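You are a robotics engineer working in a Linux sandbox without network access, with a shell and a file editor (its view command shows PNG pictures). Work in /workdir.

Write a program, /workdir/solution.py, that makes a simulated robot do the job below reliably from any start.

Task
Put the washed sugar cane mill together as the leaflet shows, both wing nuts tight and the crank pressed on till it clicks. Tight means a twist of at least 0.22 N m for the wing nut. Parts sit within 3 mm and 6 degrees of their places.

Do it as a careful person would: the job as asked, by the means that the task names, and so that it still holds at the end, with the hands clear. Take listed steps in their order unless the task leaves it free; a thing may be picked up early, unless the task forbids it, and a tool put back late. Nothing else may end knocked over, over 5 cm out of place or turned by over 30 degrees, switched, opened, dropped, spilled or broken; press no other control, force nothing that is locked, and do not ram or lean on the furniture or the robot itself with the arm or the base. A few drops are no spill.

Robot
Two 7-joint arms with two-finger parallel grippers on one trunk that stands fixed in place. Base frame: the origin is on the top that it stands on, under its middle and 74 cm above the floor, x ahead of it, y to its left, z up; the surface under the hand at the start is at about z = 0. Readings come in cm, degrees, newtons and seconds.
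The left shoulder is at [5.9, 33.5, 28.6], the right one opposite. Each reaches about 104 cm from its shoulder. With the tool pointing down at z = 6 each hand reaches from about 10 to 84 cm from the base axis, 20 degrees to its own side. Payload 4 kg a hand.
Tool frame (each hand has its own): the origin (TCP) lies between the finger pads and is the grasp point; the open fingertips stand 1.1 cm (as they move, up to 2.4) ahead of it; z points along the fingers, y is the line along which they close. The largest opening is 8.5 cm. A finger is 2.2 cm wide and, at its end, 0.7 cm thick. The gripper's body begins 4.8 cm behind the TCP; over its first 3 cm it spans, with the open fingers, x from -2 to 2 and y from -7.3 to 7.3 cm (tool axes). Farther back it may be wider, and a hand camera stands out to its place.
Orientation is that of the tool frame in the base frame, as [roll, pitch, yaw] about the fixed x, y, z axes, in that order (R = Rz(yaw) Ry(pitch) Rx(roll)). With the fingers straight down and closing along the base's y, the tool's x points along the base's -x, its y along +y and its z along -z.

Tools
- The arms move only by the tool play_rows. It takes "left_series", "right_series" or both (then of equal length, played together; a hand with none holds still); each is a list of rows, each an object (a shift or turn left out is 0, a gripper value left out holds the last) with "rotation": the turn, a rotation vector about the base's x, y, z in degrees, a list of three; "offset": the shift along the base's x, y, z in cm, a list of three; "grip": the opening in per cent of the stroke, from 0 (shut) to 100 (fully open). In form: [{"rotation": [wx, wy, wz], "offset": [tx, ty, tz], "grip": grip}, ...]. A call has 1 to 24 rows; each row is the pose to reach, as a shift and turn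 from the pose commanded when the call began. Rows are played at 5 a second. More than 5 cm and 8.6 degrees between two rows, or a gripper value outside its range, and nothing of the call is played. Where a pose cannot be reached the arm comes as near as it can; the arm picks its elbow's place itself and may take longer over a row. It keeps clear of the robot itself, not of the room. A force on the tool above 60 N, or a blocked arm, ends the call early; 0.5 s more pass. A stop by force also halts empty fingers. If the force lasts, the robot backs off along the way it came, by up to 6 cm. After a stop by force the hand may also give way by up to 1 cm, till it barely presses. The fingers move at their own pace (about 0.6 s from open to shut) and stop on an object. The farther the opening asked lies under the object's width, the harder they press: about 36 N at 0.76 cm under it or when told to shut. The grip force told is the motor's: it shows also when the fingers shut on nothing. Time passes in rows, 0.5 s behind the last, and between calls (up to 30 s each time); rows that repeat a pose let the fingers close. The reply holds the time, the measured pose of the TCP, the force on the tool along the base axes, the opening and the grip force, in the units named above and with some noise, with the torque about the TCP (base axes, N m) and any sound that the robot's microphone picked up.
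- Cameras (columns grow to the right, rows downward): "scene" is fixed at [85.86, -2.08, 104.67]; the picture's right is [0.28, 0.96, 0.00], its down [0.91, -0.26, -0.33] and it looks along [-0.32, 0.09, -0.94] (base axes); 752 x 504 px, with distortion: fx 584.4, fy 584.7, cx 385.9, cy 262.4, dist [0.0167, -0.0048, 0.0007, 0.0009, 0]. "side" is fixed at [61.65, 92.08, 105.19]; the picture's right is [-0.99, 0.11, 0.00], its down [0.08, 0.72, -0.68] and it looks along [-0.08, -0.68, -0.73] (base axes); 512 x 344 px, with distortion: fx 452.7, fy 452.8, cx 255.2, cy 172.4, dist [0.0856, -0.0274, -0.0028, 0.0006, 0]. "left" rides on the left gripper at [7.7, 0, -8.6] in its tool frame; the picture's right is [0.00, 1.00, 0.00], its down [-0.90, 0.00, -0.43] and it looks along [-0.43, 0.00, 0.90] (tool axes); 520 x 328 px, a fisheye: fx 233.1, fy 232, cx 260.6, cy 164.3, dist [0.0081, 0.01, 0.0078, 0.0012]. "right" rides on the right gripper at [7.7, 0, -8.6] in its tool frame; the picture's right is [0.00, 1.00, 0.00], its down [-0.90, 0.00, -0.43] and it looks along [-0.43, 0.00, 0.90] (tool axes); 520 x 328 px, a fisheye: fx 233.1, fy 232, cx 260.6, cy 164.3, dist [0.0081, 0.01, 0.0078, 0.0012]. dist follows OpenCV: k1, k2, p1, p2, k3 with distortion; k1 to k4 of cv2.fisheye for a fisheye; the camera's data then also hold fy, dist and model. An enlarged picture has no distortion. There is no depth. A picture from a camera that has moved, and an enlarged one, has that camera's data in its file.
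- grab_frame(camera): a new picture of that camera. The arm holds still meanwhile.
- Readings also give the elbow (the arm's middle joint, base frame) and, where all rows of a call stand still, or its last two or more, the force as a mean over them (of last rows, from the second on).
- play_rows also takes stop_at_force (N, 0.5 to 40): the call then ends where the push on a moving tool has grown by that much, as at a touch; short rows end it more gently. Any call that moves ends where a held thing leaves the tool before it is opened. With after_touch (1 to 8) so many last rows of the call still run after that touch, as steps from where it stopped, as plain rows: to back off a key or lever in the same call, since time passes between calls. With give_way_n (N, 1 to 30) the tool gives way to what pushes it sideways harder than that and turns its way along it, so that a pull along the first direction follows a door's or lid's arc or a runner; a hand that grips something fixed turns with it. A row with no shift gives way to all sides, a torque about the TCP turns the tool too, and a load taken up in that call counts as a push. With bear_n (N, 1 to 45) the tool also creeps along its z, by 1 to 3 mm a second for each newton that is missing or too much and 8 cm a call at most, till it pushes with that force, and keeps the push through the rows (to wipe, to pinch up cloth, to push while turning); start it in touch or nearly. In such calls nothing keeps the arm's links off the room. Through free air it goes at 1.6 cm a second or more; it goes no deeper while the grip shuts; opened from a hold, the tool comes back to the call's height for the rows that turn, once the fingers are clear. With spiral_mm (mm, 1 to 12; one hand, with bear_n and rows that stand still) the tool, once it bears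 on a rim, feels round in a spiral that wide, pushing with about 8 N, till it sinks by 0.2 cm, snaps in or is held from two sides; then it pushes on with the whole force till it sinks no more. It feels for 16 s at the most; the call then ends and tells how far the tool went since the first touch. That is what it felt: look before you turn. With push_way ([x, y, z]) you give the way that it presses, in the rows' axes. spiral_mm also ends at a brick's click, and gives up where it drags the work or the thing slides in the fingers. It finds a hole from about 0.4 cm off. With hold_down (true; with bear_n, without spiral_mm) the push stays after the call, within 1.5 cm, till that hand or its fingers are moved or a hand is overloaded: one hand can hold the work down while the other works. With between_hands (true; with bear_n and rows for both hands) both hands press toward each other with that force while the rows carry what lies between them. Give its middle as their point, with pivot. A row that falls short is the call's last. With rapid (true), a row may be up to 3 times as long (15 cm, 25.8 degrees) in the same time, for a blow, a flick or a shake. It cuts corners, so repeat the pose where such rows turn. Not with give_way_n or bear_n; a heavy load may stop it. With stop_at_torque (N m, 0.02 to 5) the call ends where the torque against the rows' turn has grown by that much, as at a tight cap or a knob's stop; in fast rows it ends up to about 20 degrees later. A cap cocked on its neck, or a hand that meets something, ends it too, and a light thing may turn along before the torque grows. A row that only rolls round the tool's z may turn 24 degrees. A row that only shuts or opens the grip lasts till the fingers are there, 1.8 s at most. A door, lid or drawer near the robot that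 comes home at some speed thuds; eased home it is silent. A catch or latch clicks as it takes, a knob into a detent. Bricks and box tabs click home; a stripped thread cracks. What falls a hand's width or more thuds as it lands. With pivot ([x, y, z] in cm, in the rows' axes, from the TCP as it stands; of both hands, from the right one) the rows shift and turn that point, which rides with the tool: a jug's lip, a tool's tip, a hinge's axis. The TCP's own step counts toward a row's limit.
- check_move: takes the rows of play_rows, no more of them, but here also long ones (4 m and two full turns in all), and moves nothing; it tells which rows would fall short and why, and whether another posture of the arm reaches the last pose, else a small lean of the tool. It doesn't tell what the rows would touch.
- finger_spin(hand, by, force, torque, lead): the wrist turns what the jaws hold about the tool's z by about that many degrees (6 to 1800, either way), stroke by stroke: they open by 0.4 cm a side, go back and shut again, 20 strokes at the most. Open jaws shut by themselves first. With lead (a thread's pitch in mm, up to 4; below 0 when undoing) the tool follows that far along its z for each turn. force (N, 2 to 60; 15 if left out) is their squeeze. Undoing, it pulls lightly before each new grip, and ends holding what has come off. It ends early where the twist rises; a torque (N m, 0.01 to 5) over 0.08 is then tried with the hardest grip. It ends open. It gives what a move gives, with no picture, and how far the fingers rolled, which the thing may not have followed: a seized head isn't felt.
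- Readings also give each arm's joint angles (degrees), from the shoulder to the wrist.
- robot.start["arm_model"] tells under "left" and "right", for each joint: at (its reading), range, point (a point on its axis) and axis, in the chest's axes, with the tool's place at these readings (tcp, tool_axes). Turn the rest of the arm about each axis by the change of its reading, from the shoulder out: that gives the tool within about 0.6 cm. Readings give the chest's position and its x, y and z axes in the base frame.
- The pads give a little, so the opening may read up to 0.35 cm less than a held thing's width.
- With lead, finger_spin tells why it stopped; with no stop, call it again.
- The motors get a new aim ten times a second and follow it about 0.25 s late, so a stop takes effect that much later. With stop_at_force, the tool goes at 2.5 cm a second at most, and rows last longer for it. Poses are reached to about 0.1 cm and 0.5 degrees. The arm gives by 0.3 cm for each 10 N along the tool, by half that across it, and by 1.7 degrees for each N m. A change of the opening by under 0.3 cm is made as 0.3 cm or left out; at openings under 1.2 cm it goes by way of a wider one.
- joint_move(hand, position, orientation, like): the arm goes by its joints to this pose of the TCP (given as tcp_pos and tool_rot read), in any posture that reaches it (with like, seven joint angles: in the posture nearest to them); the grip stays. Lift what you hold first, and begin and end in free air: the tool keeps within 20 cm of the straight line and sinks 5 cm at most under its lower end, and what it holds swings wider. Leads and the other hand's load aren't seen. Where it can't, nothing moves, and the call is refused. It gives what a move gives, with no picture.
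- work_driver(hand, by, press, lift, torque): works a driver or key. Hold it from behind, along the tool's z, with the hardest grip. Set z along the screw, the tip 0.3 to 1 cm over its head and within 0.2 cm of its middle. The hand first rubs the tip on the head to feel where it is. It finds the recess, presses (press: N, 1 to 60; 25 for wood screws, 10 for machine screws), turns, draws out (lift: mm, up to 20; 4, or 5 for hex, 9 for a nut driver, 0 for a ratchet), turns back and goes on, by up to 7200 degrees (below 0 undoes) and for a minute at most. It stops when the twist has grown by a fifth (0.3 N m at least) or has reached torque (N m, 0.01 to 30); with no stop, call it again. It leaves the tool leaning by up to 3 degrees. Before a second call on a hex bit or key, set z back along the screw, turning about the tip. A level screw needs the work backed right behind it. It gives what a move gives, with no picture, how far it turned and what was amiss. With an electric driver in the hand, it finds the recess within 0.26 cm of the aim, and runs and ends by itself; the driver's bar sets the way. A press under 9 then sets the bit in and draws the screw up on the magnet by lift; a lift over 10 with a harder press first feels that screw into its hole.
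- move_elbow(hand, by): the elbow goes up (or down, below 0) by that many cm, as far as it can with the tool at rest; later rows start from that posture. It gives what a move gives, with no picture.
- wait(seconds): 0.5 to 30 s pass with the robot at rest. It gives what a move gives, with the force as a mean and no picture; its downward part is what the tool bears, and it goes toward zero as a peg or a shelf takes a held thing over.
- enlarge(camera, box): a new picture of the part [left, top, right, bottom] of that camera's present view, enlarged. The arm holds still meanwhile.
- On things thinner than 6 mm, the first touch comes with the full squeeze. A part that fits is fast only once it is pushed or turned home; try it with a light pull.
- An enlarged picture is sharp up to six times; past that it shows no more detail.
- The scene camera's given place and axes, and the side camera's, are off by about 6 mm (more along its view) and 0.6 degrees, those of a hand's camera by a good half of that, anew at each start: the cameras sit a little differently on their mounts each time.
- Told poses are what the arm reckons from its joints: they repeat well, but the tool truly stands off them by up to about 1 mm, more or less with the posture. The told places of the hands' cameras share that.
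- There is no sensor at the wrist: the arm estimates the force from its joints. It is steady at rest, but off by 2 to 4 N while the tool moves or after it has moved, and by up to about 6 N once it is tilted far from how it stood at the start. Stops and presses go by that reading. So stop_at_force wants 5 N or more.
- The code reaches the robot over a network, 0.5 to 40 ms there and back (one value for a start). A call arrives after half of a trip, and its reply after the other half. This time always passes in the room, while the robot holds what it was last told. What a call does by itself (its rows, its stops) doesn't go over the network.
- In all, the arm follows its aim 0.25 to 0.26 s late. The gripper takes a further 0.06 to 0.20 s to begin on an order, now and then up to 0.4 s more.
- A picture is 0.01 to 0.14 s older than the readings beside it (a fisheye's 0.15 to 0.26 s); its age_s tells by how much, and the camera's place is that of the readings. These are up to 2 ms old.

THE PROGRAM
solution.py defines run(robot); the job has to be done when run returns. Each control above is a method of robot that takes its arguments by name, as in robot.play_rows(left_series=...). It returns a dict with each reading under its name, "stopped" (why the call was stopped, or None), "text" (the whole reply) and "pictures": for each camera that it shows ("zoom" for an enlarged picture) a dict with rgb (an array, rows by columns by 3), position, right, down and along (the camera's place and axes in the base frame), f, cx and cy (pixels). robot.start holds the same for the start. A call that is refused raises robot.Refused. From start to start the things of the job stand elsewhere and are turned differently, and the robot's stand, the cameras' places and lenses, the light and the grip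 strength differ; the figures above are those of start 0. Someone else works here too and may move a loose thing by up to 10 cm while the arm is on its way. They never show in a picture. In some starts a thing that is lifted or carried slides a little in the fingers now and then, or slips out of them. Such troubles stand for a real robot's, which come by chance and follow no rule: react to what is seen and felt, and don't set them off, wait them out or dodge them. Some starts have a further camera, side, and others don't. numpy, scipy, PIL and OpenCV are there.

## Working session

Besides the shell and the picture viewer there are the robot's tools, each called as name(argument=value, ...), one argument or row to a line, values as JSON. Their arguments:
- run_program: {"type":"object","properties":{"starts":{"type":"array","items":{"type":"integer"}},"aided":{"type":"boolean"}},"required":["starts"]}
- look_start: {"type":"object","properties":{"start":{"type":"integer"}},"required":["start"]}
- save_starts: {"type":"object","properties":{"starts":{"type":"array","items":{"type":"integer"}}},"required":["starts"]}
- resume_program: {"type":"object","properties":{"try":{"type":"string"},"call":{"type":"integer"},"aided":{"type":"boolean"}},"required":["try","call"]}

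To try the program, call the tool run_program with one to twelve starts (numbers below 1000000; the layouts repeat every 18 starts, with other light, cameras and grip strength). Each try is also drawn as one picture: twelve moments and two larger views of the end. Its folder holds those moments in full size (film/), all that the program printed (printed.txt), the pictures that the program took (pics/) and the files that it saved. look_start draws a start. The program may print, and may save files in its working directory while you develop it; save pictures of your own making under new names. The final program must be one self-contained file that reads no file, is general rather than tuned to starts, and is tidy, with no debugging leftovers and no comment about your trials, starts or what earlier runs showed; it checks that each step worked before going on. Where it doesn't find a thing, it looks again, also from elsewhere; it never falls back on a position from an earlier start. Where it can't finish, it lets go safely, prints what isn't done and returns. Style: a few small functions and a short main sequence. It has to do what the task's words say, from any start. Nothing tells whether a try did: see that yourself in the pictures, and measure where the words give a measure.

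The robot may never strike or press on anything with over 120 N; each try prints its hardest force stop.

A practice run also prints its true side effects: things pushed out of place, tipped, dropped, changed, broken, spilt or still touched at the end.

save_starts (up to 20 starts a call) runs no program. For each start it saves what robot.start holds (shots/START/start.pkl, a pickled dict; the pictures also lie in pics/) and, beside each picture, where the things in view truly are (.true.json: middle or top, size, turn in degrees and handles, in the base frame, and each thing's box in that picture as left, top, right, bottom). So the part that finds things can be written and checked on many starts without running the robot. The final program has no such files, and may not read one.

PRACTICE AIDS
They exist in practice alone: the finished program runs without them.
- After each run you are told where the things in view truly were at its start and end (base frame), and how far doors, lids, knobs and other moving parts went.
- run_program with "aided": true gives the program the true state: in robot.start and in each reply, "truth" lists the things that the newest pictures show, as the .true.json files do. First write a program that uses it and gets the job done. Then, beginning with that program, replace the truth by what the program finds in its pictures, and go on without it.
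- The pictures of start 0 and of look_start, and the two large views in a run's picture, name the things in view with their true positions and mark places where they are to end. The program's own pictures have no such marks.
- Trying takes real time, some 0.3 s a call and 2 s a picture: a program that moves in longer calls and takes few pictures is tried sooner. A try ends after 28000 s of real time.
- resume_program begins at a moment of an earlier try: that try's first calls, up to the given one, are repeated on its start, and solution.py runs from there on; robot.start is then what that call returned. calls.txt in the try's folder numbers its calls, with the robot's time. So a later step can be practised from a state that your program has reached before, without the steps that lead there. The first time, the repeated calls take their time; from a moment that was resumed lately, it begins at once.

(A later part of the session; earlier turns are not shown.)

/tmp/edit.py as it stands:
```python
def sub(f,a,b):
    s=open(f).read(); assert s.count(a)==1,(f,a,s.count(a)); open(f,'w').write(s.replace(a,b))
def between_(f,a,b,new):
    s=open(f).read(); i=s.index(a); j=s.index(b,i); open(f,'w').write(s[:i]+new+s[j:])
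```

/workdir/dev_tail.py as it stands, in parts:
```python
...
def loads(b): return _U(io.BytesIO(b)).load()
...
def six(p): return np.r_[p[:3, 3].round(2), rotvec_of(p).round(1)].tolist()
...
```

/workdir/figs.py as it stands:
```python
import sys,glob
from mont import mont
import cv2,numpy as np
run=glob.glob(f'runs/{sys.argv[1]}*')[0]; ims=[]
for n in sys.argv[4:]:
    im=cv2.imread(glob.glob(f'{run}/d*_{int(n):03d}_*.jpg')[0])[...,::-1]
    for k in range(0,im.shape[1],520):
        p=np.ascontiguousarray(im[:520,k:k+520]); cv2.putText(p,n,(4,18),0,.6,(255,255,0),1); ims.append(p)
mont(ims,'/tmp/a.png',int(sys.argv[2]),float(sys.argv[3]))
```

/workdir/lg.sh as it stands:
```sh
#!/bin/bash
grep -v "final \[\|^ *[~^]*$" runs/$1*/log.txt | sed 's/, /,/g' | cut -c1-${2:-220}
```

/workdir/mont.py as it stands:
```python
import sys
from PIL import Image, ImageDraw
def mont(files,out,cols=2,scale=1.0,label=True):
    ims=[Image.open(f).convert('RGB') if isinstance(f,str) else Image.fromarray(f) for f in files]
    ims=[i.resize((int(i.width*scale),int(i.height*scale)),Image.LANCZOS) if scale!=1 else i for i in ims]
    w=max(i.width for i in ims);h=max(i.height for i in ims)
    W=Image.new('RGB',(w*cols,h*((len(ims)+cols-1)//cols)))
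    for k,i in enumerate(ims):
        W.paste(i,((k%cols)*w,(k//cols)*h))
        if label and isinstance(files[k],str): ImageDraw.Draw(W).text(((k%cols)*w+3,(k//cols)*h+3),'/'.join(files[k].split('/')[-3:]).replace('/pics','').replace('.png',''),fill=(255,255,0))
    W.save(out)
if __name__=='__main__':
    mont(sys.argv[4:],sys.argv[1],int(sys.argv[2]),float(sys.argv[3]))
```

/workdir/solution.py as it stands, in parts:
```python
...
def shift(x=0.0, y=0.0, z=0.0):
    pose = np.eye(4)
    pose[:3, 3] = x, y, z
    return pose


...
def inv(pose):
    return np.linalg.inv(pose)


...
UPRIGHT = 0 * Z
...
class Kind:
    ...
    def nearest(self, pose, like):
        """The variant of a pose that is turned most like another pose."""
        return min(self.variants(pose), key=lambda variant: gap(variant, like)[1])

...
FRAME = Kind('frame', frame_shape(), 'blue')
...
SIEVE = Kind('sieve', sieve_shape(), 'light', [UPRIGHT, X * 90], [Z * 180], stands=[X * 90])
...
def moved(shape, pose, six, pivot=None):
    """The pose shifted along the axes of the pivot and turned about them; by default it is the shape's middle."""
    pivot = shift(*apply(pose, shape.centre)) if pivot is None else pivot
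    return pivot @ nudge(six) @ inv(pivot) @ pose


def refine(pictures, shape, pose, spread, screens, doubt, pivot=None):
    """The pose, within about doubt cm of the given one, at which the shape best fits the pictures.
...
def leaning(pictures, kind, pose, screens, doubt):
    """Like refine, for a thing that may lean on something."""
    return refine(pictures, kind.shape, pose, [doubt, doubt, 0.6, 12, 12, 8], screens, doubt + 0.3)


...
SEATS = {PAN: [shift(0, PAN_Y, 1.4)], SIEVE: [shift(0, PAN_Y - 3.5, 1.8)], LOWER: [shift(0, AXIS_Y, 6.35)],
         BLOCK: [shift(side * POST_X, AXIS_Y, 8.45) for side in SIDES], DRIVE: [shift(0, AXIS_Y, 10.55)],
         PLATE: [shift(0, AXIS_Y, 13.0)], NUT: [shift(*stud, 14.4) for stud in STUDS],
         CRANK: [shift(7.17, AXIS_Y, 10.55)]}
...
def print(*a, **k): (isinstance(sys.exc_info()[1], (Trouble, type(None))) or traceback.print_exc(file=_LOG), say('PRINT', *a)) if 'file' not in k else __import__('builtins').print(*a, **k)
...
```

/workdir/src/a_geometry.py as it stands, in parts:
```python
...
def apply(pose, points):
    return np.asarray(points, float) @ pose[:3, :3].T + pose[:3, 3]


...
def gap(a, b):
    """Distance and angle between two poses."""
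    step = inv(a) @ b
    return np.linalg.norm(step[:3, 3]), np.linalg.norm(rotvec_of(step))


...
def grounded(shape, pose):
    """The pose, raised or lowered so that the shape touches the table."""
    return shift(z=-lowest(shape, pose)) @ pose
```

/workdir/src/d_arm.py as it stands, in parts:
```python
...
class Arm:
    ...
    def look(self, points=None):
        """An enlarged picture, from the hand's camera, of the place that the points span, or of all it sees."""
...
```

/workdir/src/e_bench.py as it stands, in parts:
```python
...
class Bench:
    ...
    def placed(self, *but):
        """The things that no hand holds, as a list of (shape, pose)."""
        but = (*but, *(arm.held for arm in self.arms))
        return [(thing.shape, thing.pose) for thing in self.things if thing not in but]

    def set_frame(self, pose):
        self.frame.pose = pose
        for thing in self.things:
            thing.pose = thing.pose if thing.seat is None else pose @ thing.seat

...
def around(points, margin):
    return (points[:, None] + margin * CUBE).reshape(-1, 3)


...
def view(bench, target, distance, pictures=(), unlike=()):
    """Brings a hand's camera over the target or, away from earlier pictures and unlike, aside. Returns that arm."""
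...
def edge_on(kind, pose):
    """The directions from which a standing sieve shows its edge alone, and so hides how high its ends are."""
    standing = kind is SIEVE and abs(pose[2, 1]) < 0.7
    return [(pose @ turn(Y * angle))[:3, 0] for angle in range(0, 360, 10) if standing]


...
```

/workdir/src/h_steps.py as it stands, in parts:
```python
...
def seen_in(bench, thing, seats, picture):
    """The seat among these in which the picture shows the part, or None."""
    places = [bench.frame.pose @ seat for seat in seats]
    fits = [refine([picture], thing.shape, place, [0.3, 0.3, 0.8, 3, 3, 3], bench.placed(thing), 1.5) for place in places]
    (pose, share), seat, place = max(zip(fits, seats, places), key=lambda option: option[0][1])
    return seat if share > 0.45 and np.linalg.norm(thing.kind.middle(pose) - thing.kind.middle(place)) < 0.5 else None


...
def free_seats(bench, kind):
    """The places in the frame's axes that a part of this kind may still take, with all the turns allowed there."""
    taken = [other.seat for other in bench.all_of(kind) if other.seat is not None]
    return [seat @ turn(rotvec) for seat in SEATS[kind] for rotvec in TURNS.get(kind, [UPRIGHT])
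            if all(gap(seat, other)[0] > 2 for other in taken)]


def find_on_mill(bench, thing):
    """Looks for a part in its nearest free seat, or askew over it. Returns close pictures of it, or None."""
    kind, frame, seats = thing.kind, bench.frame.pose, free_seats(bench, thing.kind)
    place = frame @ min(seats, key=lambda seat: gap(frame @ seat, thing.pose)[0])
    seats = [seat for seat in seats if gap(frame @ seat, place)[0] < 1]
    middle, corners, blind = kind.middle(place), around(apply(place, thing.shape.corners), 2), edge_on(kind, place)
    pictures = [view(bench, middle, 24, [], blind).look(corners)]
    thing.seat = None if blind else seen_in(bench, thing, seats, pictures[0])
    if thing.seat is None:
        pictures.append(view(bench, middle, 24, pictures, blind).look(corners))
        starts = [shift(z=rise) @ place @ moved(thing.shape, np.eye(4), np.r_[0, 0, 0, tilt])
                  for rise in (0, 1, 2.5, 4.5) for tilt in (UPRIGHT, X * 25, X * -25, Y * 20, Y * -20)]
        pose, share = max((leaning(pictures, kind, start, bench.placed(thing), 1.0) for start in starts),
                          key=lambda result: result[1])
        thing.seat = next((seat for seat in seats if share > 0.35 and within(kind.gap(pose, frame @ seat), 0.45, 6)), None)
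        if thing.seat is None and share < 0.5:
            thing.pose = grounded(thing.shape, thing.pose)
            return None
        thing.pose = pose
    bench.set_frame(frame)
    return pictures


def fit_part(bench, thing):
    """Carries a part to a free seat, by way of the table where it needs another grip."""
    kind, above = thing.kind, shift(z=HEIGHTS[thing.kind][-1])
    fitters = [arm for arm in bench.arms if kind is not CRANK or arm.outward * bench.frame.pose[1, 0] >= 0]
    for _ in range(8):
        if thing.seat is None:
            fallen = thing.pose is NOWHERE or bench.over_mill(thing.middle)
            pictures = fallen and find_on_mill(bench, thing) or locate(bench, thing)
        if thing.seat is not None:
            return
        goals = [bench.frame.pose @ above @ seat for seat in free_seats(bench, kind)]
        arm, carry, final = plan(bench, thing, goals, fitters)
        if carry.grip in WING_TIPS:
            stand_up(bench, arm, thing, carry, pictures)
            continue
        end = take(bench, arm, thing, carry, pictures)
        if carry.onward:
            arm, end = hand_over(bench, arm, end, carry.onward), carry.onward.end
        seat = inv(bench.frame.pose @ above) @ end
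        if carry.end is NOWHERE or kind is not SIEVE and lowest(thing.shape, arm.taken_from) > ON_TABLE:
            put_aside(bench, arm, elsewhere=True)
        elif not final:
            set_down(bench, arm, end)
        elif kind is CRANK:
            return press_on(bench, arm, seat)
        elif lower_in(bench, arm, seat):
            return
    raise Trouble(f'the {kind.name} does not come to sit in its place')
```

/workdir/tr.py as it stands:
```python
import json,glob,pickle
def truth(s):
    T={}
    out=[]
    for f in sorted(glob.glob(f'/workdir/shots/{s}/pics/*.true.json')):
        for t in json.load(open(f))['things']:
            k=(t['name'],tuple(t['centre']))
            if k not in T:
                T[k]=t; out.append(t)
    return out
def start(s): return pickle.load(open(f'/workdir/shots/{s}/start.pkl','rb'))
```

```bash
cd /workdir; ./lg.sh 057_start128 200 | cut -c1-200 | head -50; awk 'length>120' src/*.py | wc -l; grep -n '.\{121,\}' src/*.py | cut -c1-170
```

```text
[203 12s] PRINT on mill sieve True False err [0.15,-0.13,0.17] yaw 128.8/129.0 tilt 14.8/15 (call 203)
[203 13s] plan sieve right grip 0 final True pick [46.0,47.0,81.0,-18.0,55.0,-72.0] put [37.0,46.0,83.0,-0.0,51.0,88.0] [49.54,-0.15,1.78]
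[206 17s]     move_elbow right hand out of reach,approached as far as the arm can: row 1
[210 19s]    <genexpr> ['sieve'] moved [0.01,0.01,0.02,-0.0,0.0,0.0] share 0.62 fig 2 err [0.16,-0.12,0.18] yaw 128.8/129.0 tilt 14.8/15 (call 210)
[210 20s]    <genexpr> ['sieve'] moved [0.01,0.01,0.02,-0.0,0.0,0.0] share 0.62 fig 3 err [0.16,-0.12,0.18] yaw 128.8/129.0 tilt 14.8/15 (call 210)
[210 20s]    grasp ['sieve'] moved [0.02,0.02,-0.0,-0.0,0.0,0.5] share 0.74 fig 4 err [0.18,-0.1,0.18] yaw 129.4/129.0 tilt 14.8/15 (call 210)
[213 22s]    shut to 0.26 [-0.9,1.4,2.4]
[215 23s]    held sieve moved [0.0,0.0,0.0] [0.06,0.01,-0.02] fig 5 toolerr [-0.14,0.16,-0.09] bias 0.03 err [0.23,-0.05,0.12] yaw 129.4/129.0 tilt 14.6/15 (call 215)
[216 25s] taken sieve width 0.26 force 36.8 [-0.9,-0.2,0.2] in hand [0.06,0.02,-0.02,0.0,0.0,0.0]
[222 34s]    see_frame ['frame'] moved [0.0,-0.14,-0.03,-0.1,-0.0,-0.3] share 0.86 fig 6 
[222 34s]    held sieve moved [0.0,0.0,-0.0] [0.0,-0.01,0.0] fig 7 toolerr [-0.15,0.06,-0.07] bias 0.03 err [-0.14,0.08,0.07] yaw -51.0/-51.0 tilt 0.2/1 (call 222)
[225 37s]    see_frame ['frame'] moved [-0.09,0.09,-0.03,-0.0,0.0,0.2] share 0.79 fig 8 
[225 37s]    held sieve moved [0.0,0.0,0.0] [0.0,0.01,0.0] fig 9 toolerr [-0.3,0.1,0.0] bias 0.03 err [-0.26,0.17,0.0] yaw -51.3/-52.0 tilt 0.2/1 (call 225)
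[227 39s]     play_rows stopped in row 6 (right hand): FORCE
[227 39s] let go at [-0.01,-3.74,1.94,-0.3,-0.3,-179.9] z 1.91 force [-0.7,1.3,3.1]
[240 53s] PRINT on mill sieve True False err [0.45,-0.34,-0.2] yaw 128.6/129.0 tilt 1.5/15 (call 212)
[240 53s] plan sieve right grip 0 final True pick [36.0,46.0,81.0,1.0,54.0,87.0] put [37.0,46.0,84.0,-0.0,51.0,88.0] [49.47,-0.23,1.77]
[245 58s]    <genexpr> ['sieve'] moved [-0.0,0.0,0.0,0.0,-0.0,-0.0] share 0.22 fig 11 err [0.45,-0.34,-0.19] yaw 128.6/129.0 tilt 1.5/15 (call 212)
[245 59s]    <genexpr> ['sieve'] moved [-0.0,0.0,0.0,0.0,-0.0,-0.0] share 0.22 fig 12 err [0.45,-0.34,-0.19] yaw 128.6/129.0 tilt 1.5/15 (call 212)
[245 59s]    grasp ['sieve'] moved [-0.08,-0.08,-0.0,0.0,0.0,1.2] share 0.43 fig 13 err [0.37,-0.42,-0.2] yaw 129.8/129.0 tilt 1.5/15 (call 212)
[248 61s]    shut to 0.33 [-2.2,1.1,0.2]
[250 62s]    held sieve moved [-0.0,-0.0,0.0] [-0.07,0.01,0.0] fig 14 toolerr [0.37,0.07,-0.66] bias 0.01 err [0.35,-0.47,-0.14] yaw -50.3/129.0 tilt 1.4/15 (call 212)
[251 64s] taken sieve width 0.26 force 37.3 [-0.5,0.6,-2.2] in hand [-0.07,0.01,0.0,-0.0,-0.0,0.0]
[255 67s]    see_frame ['frame'] moved [0.12,-0.07,-0.03,-0.1,-0.0,-0.2] share 0.86 fig 15 
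[255 68s]    held sieve moved [0.0,0.1,0.0] [-0.3,0.01,0.38] fig 16 toolerr [0.12,-0.0,-0.3] bias 0.01 err [0.07,-0.09,0.2] yaw -50.8/-51.0 tilt 0.2/1 (call 252)
[258 72s]    see_frame ['frame'] moved [-0.11,0.11,-0.03,-0.0,0.0,0.2] share 0.77 fig 17 
[258 72s]    held sieve moved [-0.0,-0.0,-0.0] [-0.0,-0.01,-0.0] fig 18 toolerr [0.07,0.06,-0.25] bias 0.01 err [-0.1,0.11,0.05] yaw -51.1/-51.0 tilt 0.3/1 (call 226)
[260 74s]     play_rows stopped in row 6 (right hand): FORCE
[260 74s] let go at [0.02,-3.76,2.15,-0.2,0.3,179.9] z 2.12 force [-0.3,2.2,2.3]
[273 87s] PRINT on mill sieve True False err [0.07,0.06,0.13] yaw 129.9/-51.0 tilt 2.0/1 (call 227)
[273 87s] plan sieve right grip 0 final True pick [38.0,46.0,82.0,-2.0,52.0,90.0] put [37.0,46.0,84.0,-0.0,51.0,88.0] [49.48,-0.21,1.77]
[278 92s]    <genexpr> ['sieve'] moved [-0.01,-0.0,-0.0,0.0,-0.0,-0.1] share 0.32 fig 20 err [0.06,0.06,0.12] yaw 129.8/-51.0 tilt 2.0/1 (call 227)
[278 93s]    <genexpr> ['sieve'] moved [-0.01,-0.0,-0.0,0.0,-0.0,-0.1] share 0.32 fig 21 err [0.06,0.06,0.12] yaw 129.8/-51.0 tilt 2.0/1 (call 227)
[278 93s]    grasp ['sieve'] moved [-0.22,0.02,0.0,-0.0,0.0,0.1] share 0.62 fig 22 err [-0.16,0.07,0.13] yaw 129.9/-51.0 tilt 2.0/1 (call 227)
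[281 95s]    shut to 0.26 [-1.4,1.3,3.4]
[283 96s]    held sieve moved [0.0,0.0,0.0] [-0.09,0.02,-0.0] fig 23 toolerr [0.13,0.13,-0.17] bias -0.0 err [-0.16,0.07,0.08] yaw -50.4/-51.0 tilt 1.8/1 (call 227)
[284 99s] taken sieve width 0.26 force 37.1 [-1.1,1.6,0.1] in hand [-0.09,0.02,-0.0,0.0,0.0,0.0]
[288 102s]    see_frame ['frame'] moved [0.1,-0.09,-0.04,-0.1,-0.0,-0.2] share 0.88 fig 24 
[288 102s]    held sieve moved [-0.0,-0.0,-0.0] [-0.0,-0.01,-0.0] fig 25 toolerr [0.23,0.07,-0.14] bias -0.0 err [0.09,-0.12,0.14] yaw -51.1/-51.0 tilt 0.1/0 (call 284)
[291 105s]    see_frame ['frame'] moved [-0.08,0.12,-0.03,-0.0,0.0,0.2] share 0.78 fig 26 
[291 106s]    held sieve moved [-0.0,0.0,0.0] [0.0,0.01,0.0] fig 27 toolerr [0.14,0.04,-0.19] bias -0.0 err [-0.14,0.06,0.09] yaw -51.0/-51.0 tilt 0.1/1 (call 226)
[294 108s]    see_frame ['frame'] moved [-0.0,-0.02,-0.04,-0.1,0.0,-0.0] share 0.78 fig 28 
[294 108s]    held sieve moved [-0.0,0.0,-0.0] [-0.0,0.0,0.0] fig 29 toolerr [0.15,0.12,-0.15] bias -0.0 err [0.0,0.0,0.15] yaw -51.0/-51.0 tilt 0.1/2 (call 291)
[296 110s]     play_rows stopped in row 6 (right hand): FORCE
[296 110s] let go at [-0.06,-3.81,2.09,-0.6,-0.4,-180.0] z 2.05 force [-1.2,2.1,4.1]
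[309 123s] PRINT on mill sieve True True err [0.0,-0.12,-0.04] yaw 129.0/-51.0 tilt 0.1/0 (call 309)
[309 123s] CHECKPOINT sieve
[309 123s] ALL DONE
[309 123s] CHECKPOINT end
[309 123s] cpu 35.43527204
30
src/b_shapes.py:62:    slices = [prism([(y, end * z) for y, z in pair for end in SIDES], 0, (-0.9, 0.9)) for pair in zip(hollow, hollow[1:])]
src/b_shapes.py:99:    return Shape([apply(CARD, box((-21, 21), (0, 30), (-0.3, 0))), box((-20, 20), (-9.2, 9.65), (0.0, 0.2))], spacing=0.7)
src/b_shapes.py:106:               prism([(6.3, -9.4), (9.0, -8.2), (10.1, -10.5), (7.3, -11.9), (3.5, -13.0), (3.5, -11.5)], 1, (-1.4, 1.4)),
src/b_shapes.py:109:UPPER_ARM = Shape([np.vstack([lathe([(11.0, 5.7)], sides=8) * [1, 1.4, 1], lathe([(42.0, 7.0)], sides=8) * [1, 1.7, 1]])],
src/b_shapes.py:131:              prism([(half + 0.6, tip - 0.4), (half + 1.3, tip - 1.5), (half + 1.3, tip - 4.2), (half + 0.6, tip - 4.2)],
src/b_shapes.py:179:        return pose @ turn(self.rolls * -np.degrees(np.arctan(up @ np.roll(self.rolls, 1) / (up @ np.roll(self.rolls, 2)))))
src/b_shapes.py:197:WIDE_BOARD = Kind('wide board', board_shape(13, 12, 1.8, itertools.product((2.9, 8.1), (-8.1, -6.9))), 'dark', same=[Z * 180])
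src/b_shapes.py:208:NUT = Kind('wing nut', nut_shape(), 'light', [UPRIGHT, X * 90, X * 121, X * 180, Y * 49], [Z * 180], 1, Z, [UPRIGHT, X * 90])
src/c_vision.py:162:    pictures = [picture.cropped(apply(pose, shape.corners), (2 + 4 * doubt) / picture.grain(middle)) for picture in pictures]
src/c_vision.py:207:            across, along = (np.linalg.norm(dx * np.cos(a) + dy * np.sin(a), axis=2) for a in (angle, angle + np.pi / 2))
src/c_vision.py:238:        spots = [spot for spot in spots if self.mean(8, self.picture.project([spot])).sum() > 0.1 * min(self.half, 15) ** 2]
src/c_vision.py:258:        cv2.warpAffine(tile['rgb'], np.c_[k * np.eye(2), -k * np.array([tile['cx'], tile['cy']]) - low], (width, height),
src/e_bench.py:94:    """The corners of a short way to the goal that, but for its ends, gives everything this berth; None if there is none."""
src/e_bench.py:128:    arm.follow([pose for a, b in zip(corners, corners[1:]) for pose in (*arm.sweep(a, b, step, angle), b)], not arm.held)
src/e_bench.py:215:            pixels = np.clip(picture.project(facing[:, None] + apply(rotation, points)) + 1, 0, picture.size + 1).astype(int)
src/e_bench.py:219:    bench.things.append(Thing(LEAFLET, refine(pictures[-1:], LEAFLET.shape, best[1], [1, 1, 0.01, 0.01, 0.01, 3], [], 2.5)[0]))
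src/e_bench.py:314:    picture.mount = bench.scene_mount = inv(picture.told) @ shift(*(bench.frame.middle - told) * [1, 1, 0]) @ picture.pose
src/f_plans.py:24:    """Grips whose fingertips reach by bite past a point. They lean about the line of closing, best by the first lean."""
src/f_plans.py:44:    + grips((4.8, 0, -7.5), Z, Y, 2.6, 0.5, (45, 30, 60, 0, -30)) + grips((4.8, 0, -7.5), Z, -Y, 2.6, 0.5, (-45, -30, -60, 0, 30)),
src/f_plans.py:52:    """Rough grips, good only for moving the thing to a better place. Those are best that catch its widest points well."""
src/f_plans.py:135:        cv2.fillConvexPoly(heights, cv2.convexHull((solid[:, 1::-1] * 2 + 200).round().astype(np.int32)), solid[:, 2].max())
src/f_plans.py:136:    room = sum(cv2.distanceTransform(np.uint8(np.abs(heights - level) < 0.1), cv2.DIST_L2, 5) for level in (0, BOARD_TOP)) / 2
src/f_plans.py:141:              - np.maximum(reach[giver] - 64, 0) - (1 if thing.kind is NUT else 0.3) * np.linalg.norm(places - thing.middle, axis=2))
src/f_plans.py:165:                                         taker.body(onward.start @ onward.grip.pose @ shift(z=-back), onward.grip.opening), 6)
src/f_plans.py:203:                         for rank, stops in enumerate(spots) for pose, more in zip(stops[0], stops[further]) if more < np.inf)
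src/g_handling.py:62:    rough = max((at_rest(pictures, thing.kind, start, screens, 0.6) for start in (thing.pose, level @ inv(thing.pose) @ level)),
src/h_steps.py:72:    fits = [refine([picture], thing.shape, place, [0.3, 0.3, 0.8, 3, 3, 3], bench.placed(thing), 1.5) for place in places]
src/h_steps.py:100:    costs = [awkwardness(bench, arm, plate, pose, grip) - 40 * bench.room(arm, pose @ grip.pose, grip.opening, 3, *bench.things)
src/h_steps.py:209:        thing.seat = next((seat for seat in seats if share > 0.35 and within(kind.gap(pose, frame @ seat), 0.45, 6)), None)
src/i_main.py:56:        print(f'Stopped, as {trouble}. Not done:', ', '.join(f'{step.__name__} ({kind.name})' for step, kind, _ in to_do))
```

```bash
cd /workdir; python3 figs.py 057_start128 1 0.8 10 19 30; ls runs/057_start128/ | grep -v "^[fh][0-9]" | head -30
```

```text
calls.txt
ck_0309_end.pkl
ck_0309_sieve.pkl
d0203_001_onmill.jpg
d0210_002_<genexpr>.jpg
d0210_003_<genexpr>.jpg
d0210_004_grasp.jpg
d0215_005_held.jpg
d0222_006_see_frame.jpg
d0222_007_held.jpg
d0225_008_see_frame.jpg
d0225_009_held.jpg
d0240_010_onmill.jpg
d0245_011_<genexpr>.jpg
d0245_012_<genexpr>.jpg
d0245_013_grasp.jpg
d0250_014_held.jpg
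d0255_015_see_frame.jpg
d0255_016_held.jpg
d0258_017_see_frame.jpg
d0258_018_held.jpg
d0273_019_onmill.jpg
d0278_020_<genexpr>.jpg
d0278_021_<genexpr>.jpg
d0278_022_grasp.jpg
d0283_023_held.jpg
d0288_024_see_frame.jpg
d0288_025_held.jpg
d0291_026_see_frame.jpg
d0291_027_held.jpg
```

View /tmp/a.png

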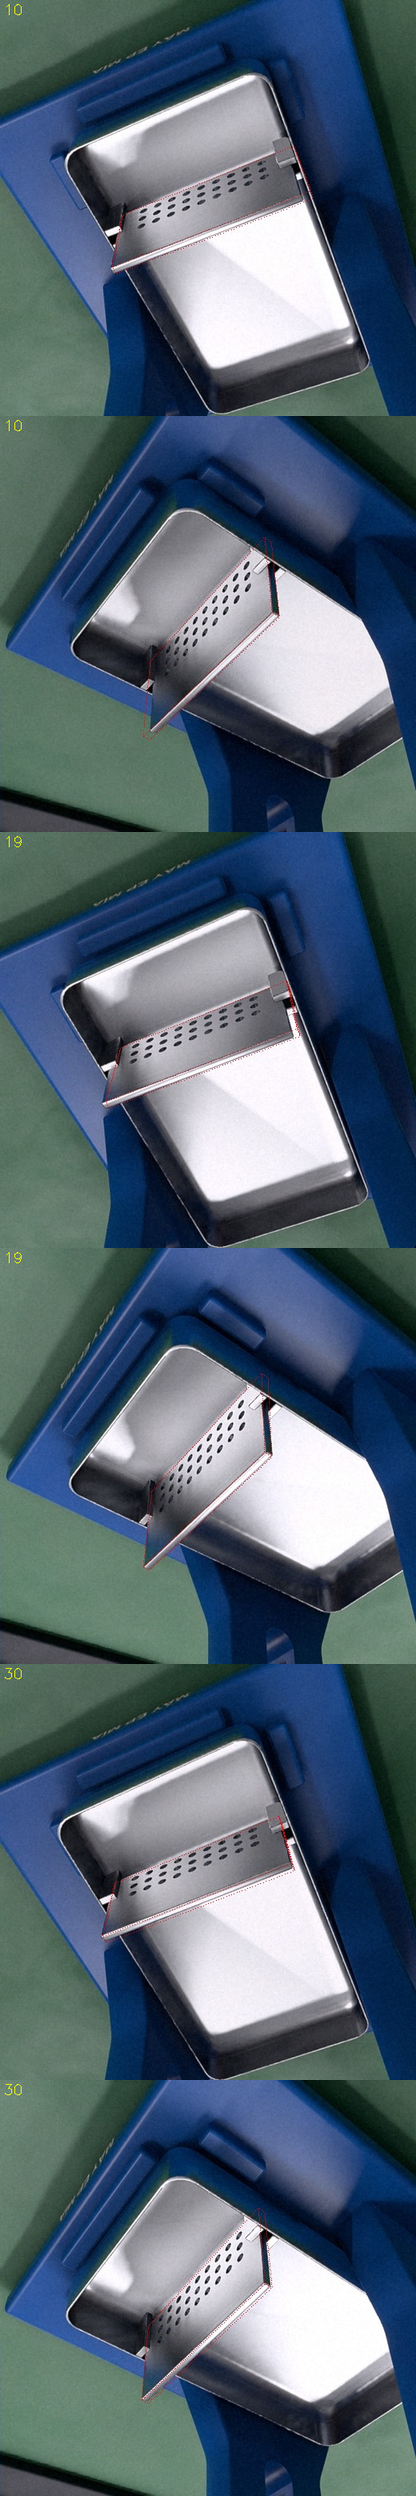

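```bash
cd /workdir; sed -n 1,200p dev_tail.py | grep -n "def \|class " ; cat offline.py | head -30; cat > /tmp/t1.py <<'EOF'
import sys; sys.path.insert(0,'/workdir')
import solution as S
from solution import *
for f in ['f002','f011','f020']:
    pictures, shape, pose, spread, screens, doubt, pivot, r = loads(open(f'/workdir/runs/057_start128/{f}.pkl','rb').read())
    frame = [p for s,p in screens if s is FRAME.shape][0]
    place = frame @ SEATS[SIEVE][0]
    pics = pictures[:2]
    def best(pics):
        starts = [shift(z=rise) @ place @ moved(shape, np.eye(4), np.r_[0, 0, 0, tilt]) for rise in (0, 1, 2.5) for tilt in (UPRIGHT, X * 25, X * -25, Y * 20, Y * -20)]
        p, share = max((leaning(pics, SIEVE, start, screens, 1.0) for start in starts), key=lambda r: r[1])
        return six(inv(place) @ SIEVE.nearest(p, place)), round(share,2)
    print(f, 'plain', best(pics))
    for p in pics:
        seen, share = refine([p], FRAME.shape, frame, [0.2, 0.2, 0.2, 0.1, 0.1, 0.4], [x for x in screens if x[0] is not FRAME.shape]+[(shape, place)], 0.8)
        print('   frame', six(inv(frame) @ seen), share)
        p.mount = inv(p.told) @ frame @ inv(seen) @ p.pose
    print(f, 'regis', best(pics))
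EOF
python3 /tmp/t1.py
```

```text
12:class _P(pickle.Pickler):
13:    def persistent_id(self, o):
22:class _U(pickle.Unpickler):
23:    def persistent_load(self, p):
30:    def find_class(self, m, n):
32:def dumps(o):
34:def loads(b): return _U(io.BytesIO(b)).load()
35:def say(*a): print(f"[{DEV['n']} {time.time()-DEV['t0']:.0f}s]", *a, file=_LOG, flush=True)
36:def six(p): return np.r_[p[:3, 3].round(2), rotvec_of(p).round(1)].tolist()
37:class Proxy:
38:    def __init__(self, robot):
41:    def note(self, r):
43:    def __getattr__(self, name):
45:        def f(**k):
54:def dev_overlay(pic, items):
60:def dev_save(tag, ims):
63:def dev_truth(thing):
69:def checkpoint(bench, tag):
72:def restore(robot, blob):
79:def watch(name, after=None, before=None):
82:    def g(*a, **k):
import os; os.environ["OPENBLAS_NUM_THREADS"]="1"; os.environ["OMP_NUM_THREADS"]="1"
import glob,pickle,json,sys,os
_main=__name__
__name__='offline'
exec('\n\n'.join(open(f).read() for f in sorted(glob.glob('/workdir/src/[a-z]_*.py')))+open('/workdir/dev_tail.py').read())
from mont import mont
import tr
class Mock:
    def __init__(self,s): self.start=tr.start(s%18)
def set_pose(arm,pose,width=None):
    arm.readings[arm.side+'_tcp_pos']=pose[:3,3].tolist(); arm.readings[arm.side+'_tool_rot']=Rotation.from_matrix(pose[:3,:3]).as_euler('xyz',degrees=True).tolist()
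    if width is not None: arm.readings[arm.side+'_gripper_width']=width
def load_ck(f):
    bench,start,n=loads(open(f,'rb').read()); return bench
def load_pic(f,arm=None,width=8.5,mount=np.eye(4)):
    d=json.load(open(f[:-4]+'.json')); d={k:np.array(v) if isinstance(v,list) else v for k,v in d.items()}; d['rgb']=cv2.imread(f)[...,::-1].copy()
    P=Picture(d,mount)
    if arm: P.screens=gripper(P.told@inv(arm.camera),width)[:1]
    return P
def show(pics,items,out='/tmp/a.png',cols=3,scale=1):
    mont([dev_overlay(p,[(s,q,[]) for s,q in items]) for p in pics],out,cols,scale)Traceback (most recent call last):
  File "/tmp/t1.py", line 15, in <module>
    seen, share = refine([p], FRAME.shape, frame, [0.2, 0.2, 0.2, 0.1, 0.1, 0.4], [x for x in screens if x[0] is not FRAME.shape]+[(shape, place)], 0.8)
                  ~~~~~~^^^^^^^^^^^^^^^^^^^^^^^^^^^^^^^^^^^^^^^^^^^^^^^^^^^^^^^^^^^^^^^^^^^^^^^^^^^^^^^^^^^^^^^^^^^^^^^^^^^^^^^^^^^^^^^^^^^^^^^^^^^^^^^^
  File "/workdir/solution.py", line 2008, in g
    if after: after(r, *a, **k)
              ~~~~~^^^^^^^^^^^^
  File "/workdir/solution.py", line 2042, in _refined
    if caller in ('sighting', 'calibrate', 'add_leaflet', 'find_on_mill') or sys._getframe(4).f_code.co_name == 'find_on_mill' and caller != 'seen_in': return
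                                                                             ~~~~~~~~~~~~~^^^
ValueError: call stack is not deep enough
```

```bash
cd /workdir; sed -i '2,3d' /tmp/t1.py; sed -i '1a exec(open("/workdir/offline.py").read())' /tmp/t1.py; python3 /tmp/t1.py
```

```text
f002 plain ([-0.86, -0.11, 1.06, 0.6, 14.7, -0.4], np.float64(0.7))
   frame [-0.1, -0.03, 0.04, -0.0, 0.0, -0.4] 0.7066869076491135
   frame [-0.1, 0.06, -0.08, 0.0, 0.0, -0.3] 0.8096445457090427
f002 regis ([-0.6, -0.0, 0.81, 0.2, 14.8, 0.4], np.float64(0.68))
f011 plain ([-0.64, -0.29, 0.63, 1.2, -0.9, -0.5], np.float64(0.65))
   frame [-0.12, -0.09, 0.06, -0.0, 0.1, -0.2] 0.6914987800612448
   frame [-0.1, 0.02, -0.06, 0.0, 0.0, -0.3] 0.7845504675623894
f011 regis ([-0.55, -0.11, 0.29, 0.7, 1.5, 1.2], np.float64(0.74))
f020 plain ([-0.36, -0.12, 0.26, 0.7, 1.9, 0.8], np.float64(0.69))
   frame [-0.13, -0.06, 0.08, -0.0, 0.0, -0.2] 0.7294503958267375
   frame [-0.12, 0.04, -0.07, 0.0, 0.0, -0.3] 0.8056424984272678
f020 regis ([0.12, -0.05, -0.08, -1.0, 0.2, 0.4], np.float64(0.79))
```

```bash
cd /workdir; cat > /tmp/e3.py <<'EOF'
import sys; sys.path.insert(0,'/tmp')
from edit import *
between_('/workdir/src/h_steps.py','def find_on_mill','def fit_part','''def in_slot(offset):
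    """Whether a sieve that is seen so far off its seat stands between the pan's ribs; its distance shows only roughly."""
    return (np.abs(offset[:3, 3]) < (1.1, 0.5, 1.1)).all() and SIEVE.gap(offset, np.eye(4))[1] < 6


def find_on_mill(bench, thing):
    """Looks for a part in its nearest free seat, or askew over it. Returns close pictures of it, or None."""
    kind, frame, seats = thing.kind, bench.frame.pose, free_seats(bench, thing.kind)
    place = frame @ min(seats, key=lambda seat: gap(frame @ seat, thing.pose)[0])
    seats = [seat for seat in seats if gap(frame @ seat, place)[0] < 1]
    middle, corners, blind = kind.middle(place), around(apply(place, thing.shape.corners), 2), edge_on(kind, place)
    pictures = [view(bench, middle, 24, [], blind).look(corners)]
    thing.seat = None if blind else seen_in(bench, thing, seats, pictures[0])
    if thing.seat is None:
        pictures.append(view(bench, middle, 24, pictures, blind).look(corners))
        starts = [shift(z=rise) @ place @ moved(thing.shape, np.eye(4), np.r_[0, 0, 0, tilt])
                  for rise in (-0.5, 1, 2.5, 4.5) for tilt in (UPRIGHT, X * 25, X * -25, Y * 20, Y * -20)]
        pose, share = max((leaning(pictures, kind, start, bench.placed(thing), 1.0) for start in starts),
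                          key=lambda result: result[1])
        if kind is SIEVE and share > 0.35 and in_slot(inv(place) @ pose):
            thing.seat = seats[0]
        elif share < 0.5:
            thing.pose = grounded(thing.shape, thing.pose)
            return None
        thing.pose = pose
    bench.set_frame(frame)
    return pictures


''')
EOF
python3 /tmp/e3.py; sed -n 70,235p src/a_geometry.py
```

```text
def gap(a, b):
    """Distance and angle between two poses."""
    step = inv(a) @ b
    return np.linalg.norm(step[:3, 3]), np.linalg.norm(rotvec_of(step))


def within(difference, length, angle):
    """Whether a gap is under this length and this angle."""
    return difference[0] < length and difference[1] < angle


def between(a, b, step, angle):
    """Poses on the straight way from a to b, at most step and angle apart; b is the last."""
    length, rotation = gap(a, b)[0], rotvec_of(b @ inv(a))
    count = int(max(length / step, np.linalg.norm(rotation) / angle)) + 1
    poses = np.array([turn(rotation * k / count) @ a for k in range(1, count + 1)])
    poses[:, :3, 3] = np.linspace(a[:3, 3], b[:3, 3], count + 1)[1:]
    return list(poses)


def tilt_of(a, b):
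    """The angle between two directions."""
    return np.degrees(np.arccos(np.clip(unit(a) @ unit(b), -1, 1)))


# ---------------------------------------------------------------- shapes made of convex solids

MARK = 2


def box(xs, ys, zs, bevel=0.0):
    corners = np.array(list(itertools.product(sorted(xs), sorted(ys), sorted(zs))), float)
    if not bevel:
        return corners
    outward = np.sign(corners - corners.mean(0))
    arcs = unit([v for v in itertools.product((0, 1), repeat=3) if 0 < sum(v) < 3])
    return ((corners - outward * bevel)[:, None] + bevel * outward[:, None] * arcs).reshape(-1, 3)


def prism(outline, axis, span):
    """The outline, given in the two other axes, drawn out along one axis."""
    return np.vstack([np.insert(np.array(outline, float), axis, end, axis=1) for end in span])


def lathe(profile, axis=2, centre=(0.0, 0.0), sides=24):
    """A round body from (place along the axis, radius) pairs."""
    angle = np.arange(sides) * 2 * np.pi / sides
    ring = np.c_[np.cos(angle), np.sin(angle)] * 2 / (1 + np.cos(np.pi / sides))
    return np.vstack([np.insert(ring * radius + centre, axis, at, axis=1) for at, radius in profile])


def rounded(half_x, half_y, radius):
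    """The outline of a rectangle with round corners."""
    return np.array([(np.sign(np.cos(middle)) * (half_x - radius) + radius * np.cos(middle + more),
                      np.sign(np.sin(middle)) * (half_y - radius) + radius * np.sin(middle + more))
                     for middle in np.radians([45, 135, 225, 315]) for more in np.radians([-45, -15, 15, 45])])


def circle(centre, radius, axis):
    ring = lathe([(centre[axis], radius)], axis, np.delete(centre, axis), 12)
    return np.vstack([ring, ring[:1]])


class Shape:
    """A union of convex solids, with points strewn along its edges.

    Of a smooth solid only the outline counts as an edge. Marks are lines drawn on the
    surface, as (points, normal); they count only when seen from the front.
    """

    def __init__(self, sharp=(), smooth=(), marks=(), spacing=0.2):
        self.solids = [np.asarray(s, float) for s in (*sharp, *smooth)]
        self.planes, rows = [], []
        for index, corners in enumerate(self.solids):
            hull = ConvexHull(corners)
            self.planes.append(np.unique(hull.equations.round(6), axis=0))
            for face, side in np.argwhere(hull.neighbors > np.arange(len(hull.neighbors))[:, None]):
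                n1, n2 = hull.equations[[face, hull.neighbors[face, side]], :3]
                if n1 @ n2 < 0.9999:
                    a, b = corners[np.delete(hull.simplices[face], side)]
                    rows += self._strew(a, b, n1, n2, index < len(sharp) and n1 @ n2 < 0.6, spacing)
        rows = np.array(rows)
        self.all_planes = np.vstack(self.planes)
        self.first_plane = np.cumsum([0] + [len(p) for p in self.planes[:-1]])
        point, n1, n2 = rows[:, :3], rows[:, 6:9], rows[:, 9:12]
        rows = rows[(self.distance(point + 0.02 * n1 - 0.004 * n2) > 0)
                    & (self.distance(point + 0.02 * n2 - 0.004 * n1) > 0)]
        drawn = [row for line, normal in marks for a, b in zip(line, line[1:])
                 for row in self._strew(np.array(a, float), np.array(b, float), normal, normal, MARK, spacing)]
        self.edges = np.vstack([rows, *drawn])
        self.corners = np.vstack(self.solids)
        self.corners = self.corners[ConvexHull(self.corners).vertices]
        self.skin = np.vstack([self.edges[:, :3], self.corners])
        self.skin = self.skin[np.unique((self.skin / min(spacing, 0.3)).round(), axis=0, return_index=True)[1]]
        self.skin = np.vstack([self.skin, self.corners])
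        self.low, self.high = self.corners.min(0), self.corners.max(0)
        self.centre = (self.low + self.high) / 2
        self.radius = np.linalg.norm(self.corners - self.centre, axis=1).max()

    @staticmethod
    def _strew(a, b, n1, n2, crease, spacing):
        length = np.linalg.norm(b - a)
        count = max(1, round(length / spacing))
        return [np.r_[a + (b - a) * (k + 0.5) / count, (b - a) / length, n1, n2, crease, length / count / spacing]
                for k in range(count)]

    def distance(self, points):
        """A lower bound of each point's distance from the shape; below 0 inside."""
        heights = points @ self.all_planes[:, :3].T + self.all_planes[:, 3]
        return np.maximum.reduceat(heights, self.first_plane, axis=1).min(1)

    def entry(self, eye, points, margin=0.0):
        """At what share of the way from eye to each point the shape, grown by margin, begins; inf if not."""
        height = self.all_planes[:, :3] @ eye + self.all_planes[:, 3] - margin
        slope = (points - eye) @ self.all_planes[:, :3].T
        crossing = -height / np.where(np.abs(slope) < 1e-9, 1e-9, slope)
        enter = np.maximum.reduceat(np.where(slope <= -1e-9, crossing, 0), self.first_plane, axis=1)
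        leave = np.minimum.reduceat(np.where(slope > -1e-9, crossing, np.inf), self.first_plane, axis=1)
        return np.where(enter < leave, enter, np.inf).min(1)

    def top(self, pose):
        """Some points on the faces that look up when the shape has this pose."""
        corners, back = apply(pose, self.corners), inv(pose)
        below = np.random.default_rng(0).uniform(corners.min(0), corners.max(0), (400, 3))
        eye = apply(back, 500 * Z)
        rays = apply(back, below) - eye
        share = self.entry(eye, eye + rays)
        points = eye + rays[share < 2] * share[share < 2, None]
        return points[self.distance(points + 0.05 * back[:3, 2]) > 0.04][:50]

    def seen_edges(self, eye, most=None):
        """The edge points in view from eye, their directions and their shares of the length."""
        sight, least = unit(eye - self.edges[:, :3]), 0.6 * (self.edges[:, 12] == MARK)
        front1 = np.einsum('ij,ij->i', sight, self.edges[:, 6:9]) > least
        front2 = np.einsum('ij,ij->i', sight, self.edges[:, 9:12]) > least
        rows = self.edges[(front1 != front2) | (front1 & (self.edges[:, 12] > 0))]
        if most and len(rows) > most:
            rows = rows[np.linspace(0, len(rows) - 1, most).astype(int)]
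        rows = rows[self.entry(eye, rows[:, :3], -0.01) > 1]
        return rows[:, :3], rows[:, 3:6], rows[:, 13]


def clearance(these, those, enough=3.0):
    """The least distance between two lists of (shape, pose), but no more than enough."""
    least = enough
    for (a, pose_a), (b, pose_b) in itertools.product(these, those):
        if np.linalg.norm(apply(pose_a, a.centre) - apply(pose_b, b.centre)) < a.radius + b.radius + least:
            step = inv(pose_b) @ pose_a
            for one, other, place in ((a, b, step), (b, a, inv(step))):
                points = apply(place, one.skin)
                beyond = np.maximum(other.low - points, points - other.high).max(1)
                near = beyond < least
                least = np.maximum(other.distance(points[near]), beyond[near]).min(initial=least)
    return least


def lowest(shape, pose):
    return apply(pose, shape.corners)[:, 2].min()


def grounded(shape, pose):
    """The pose, raised or lowered so that the shape touches the table."""
    return shift(z=-lowest(shape, pose)) @ pose
```

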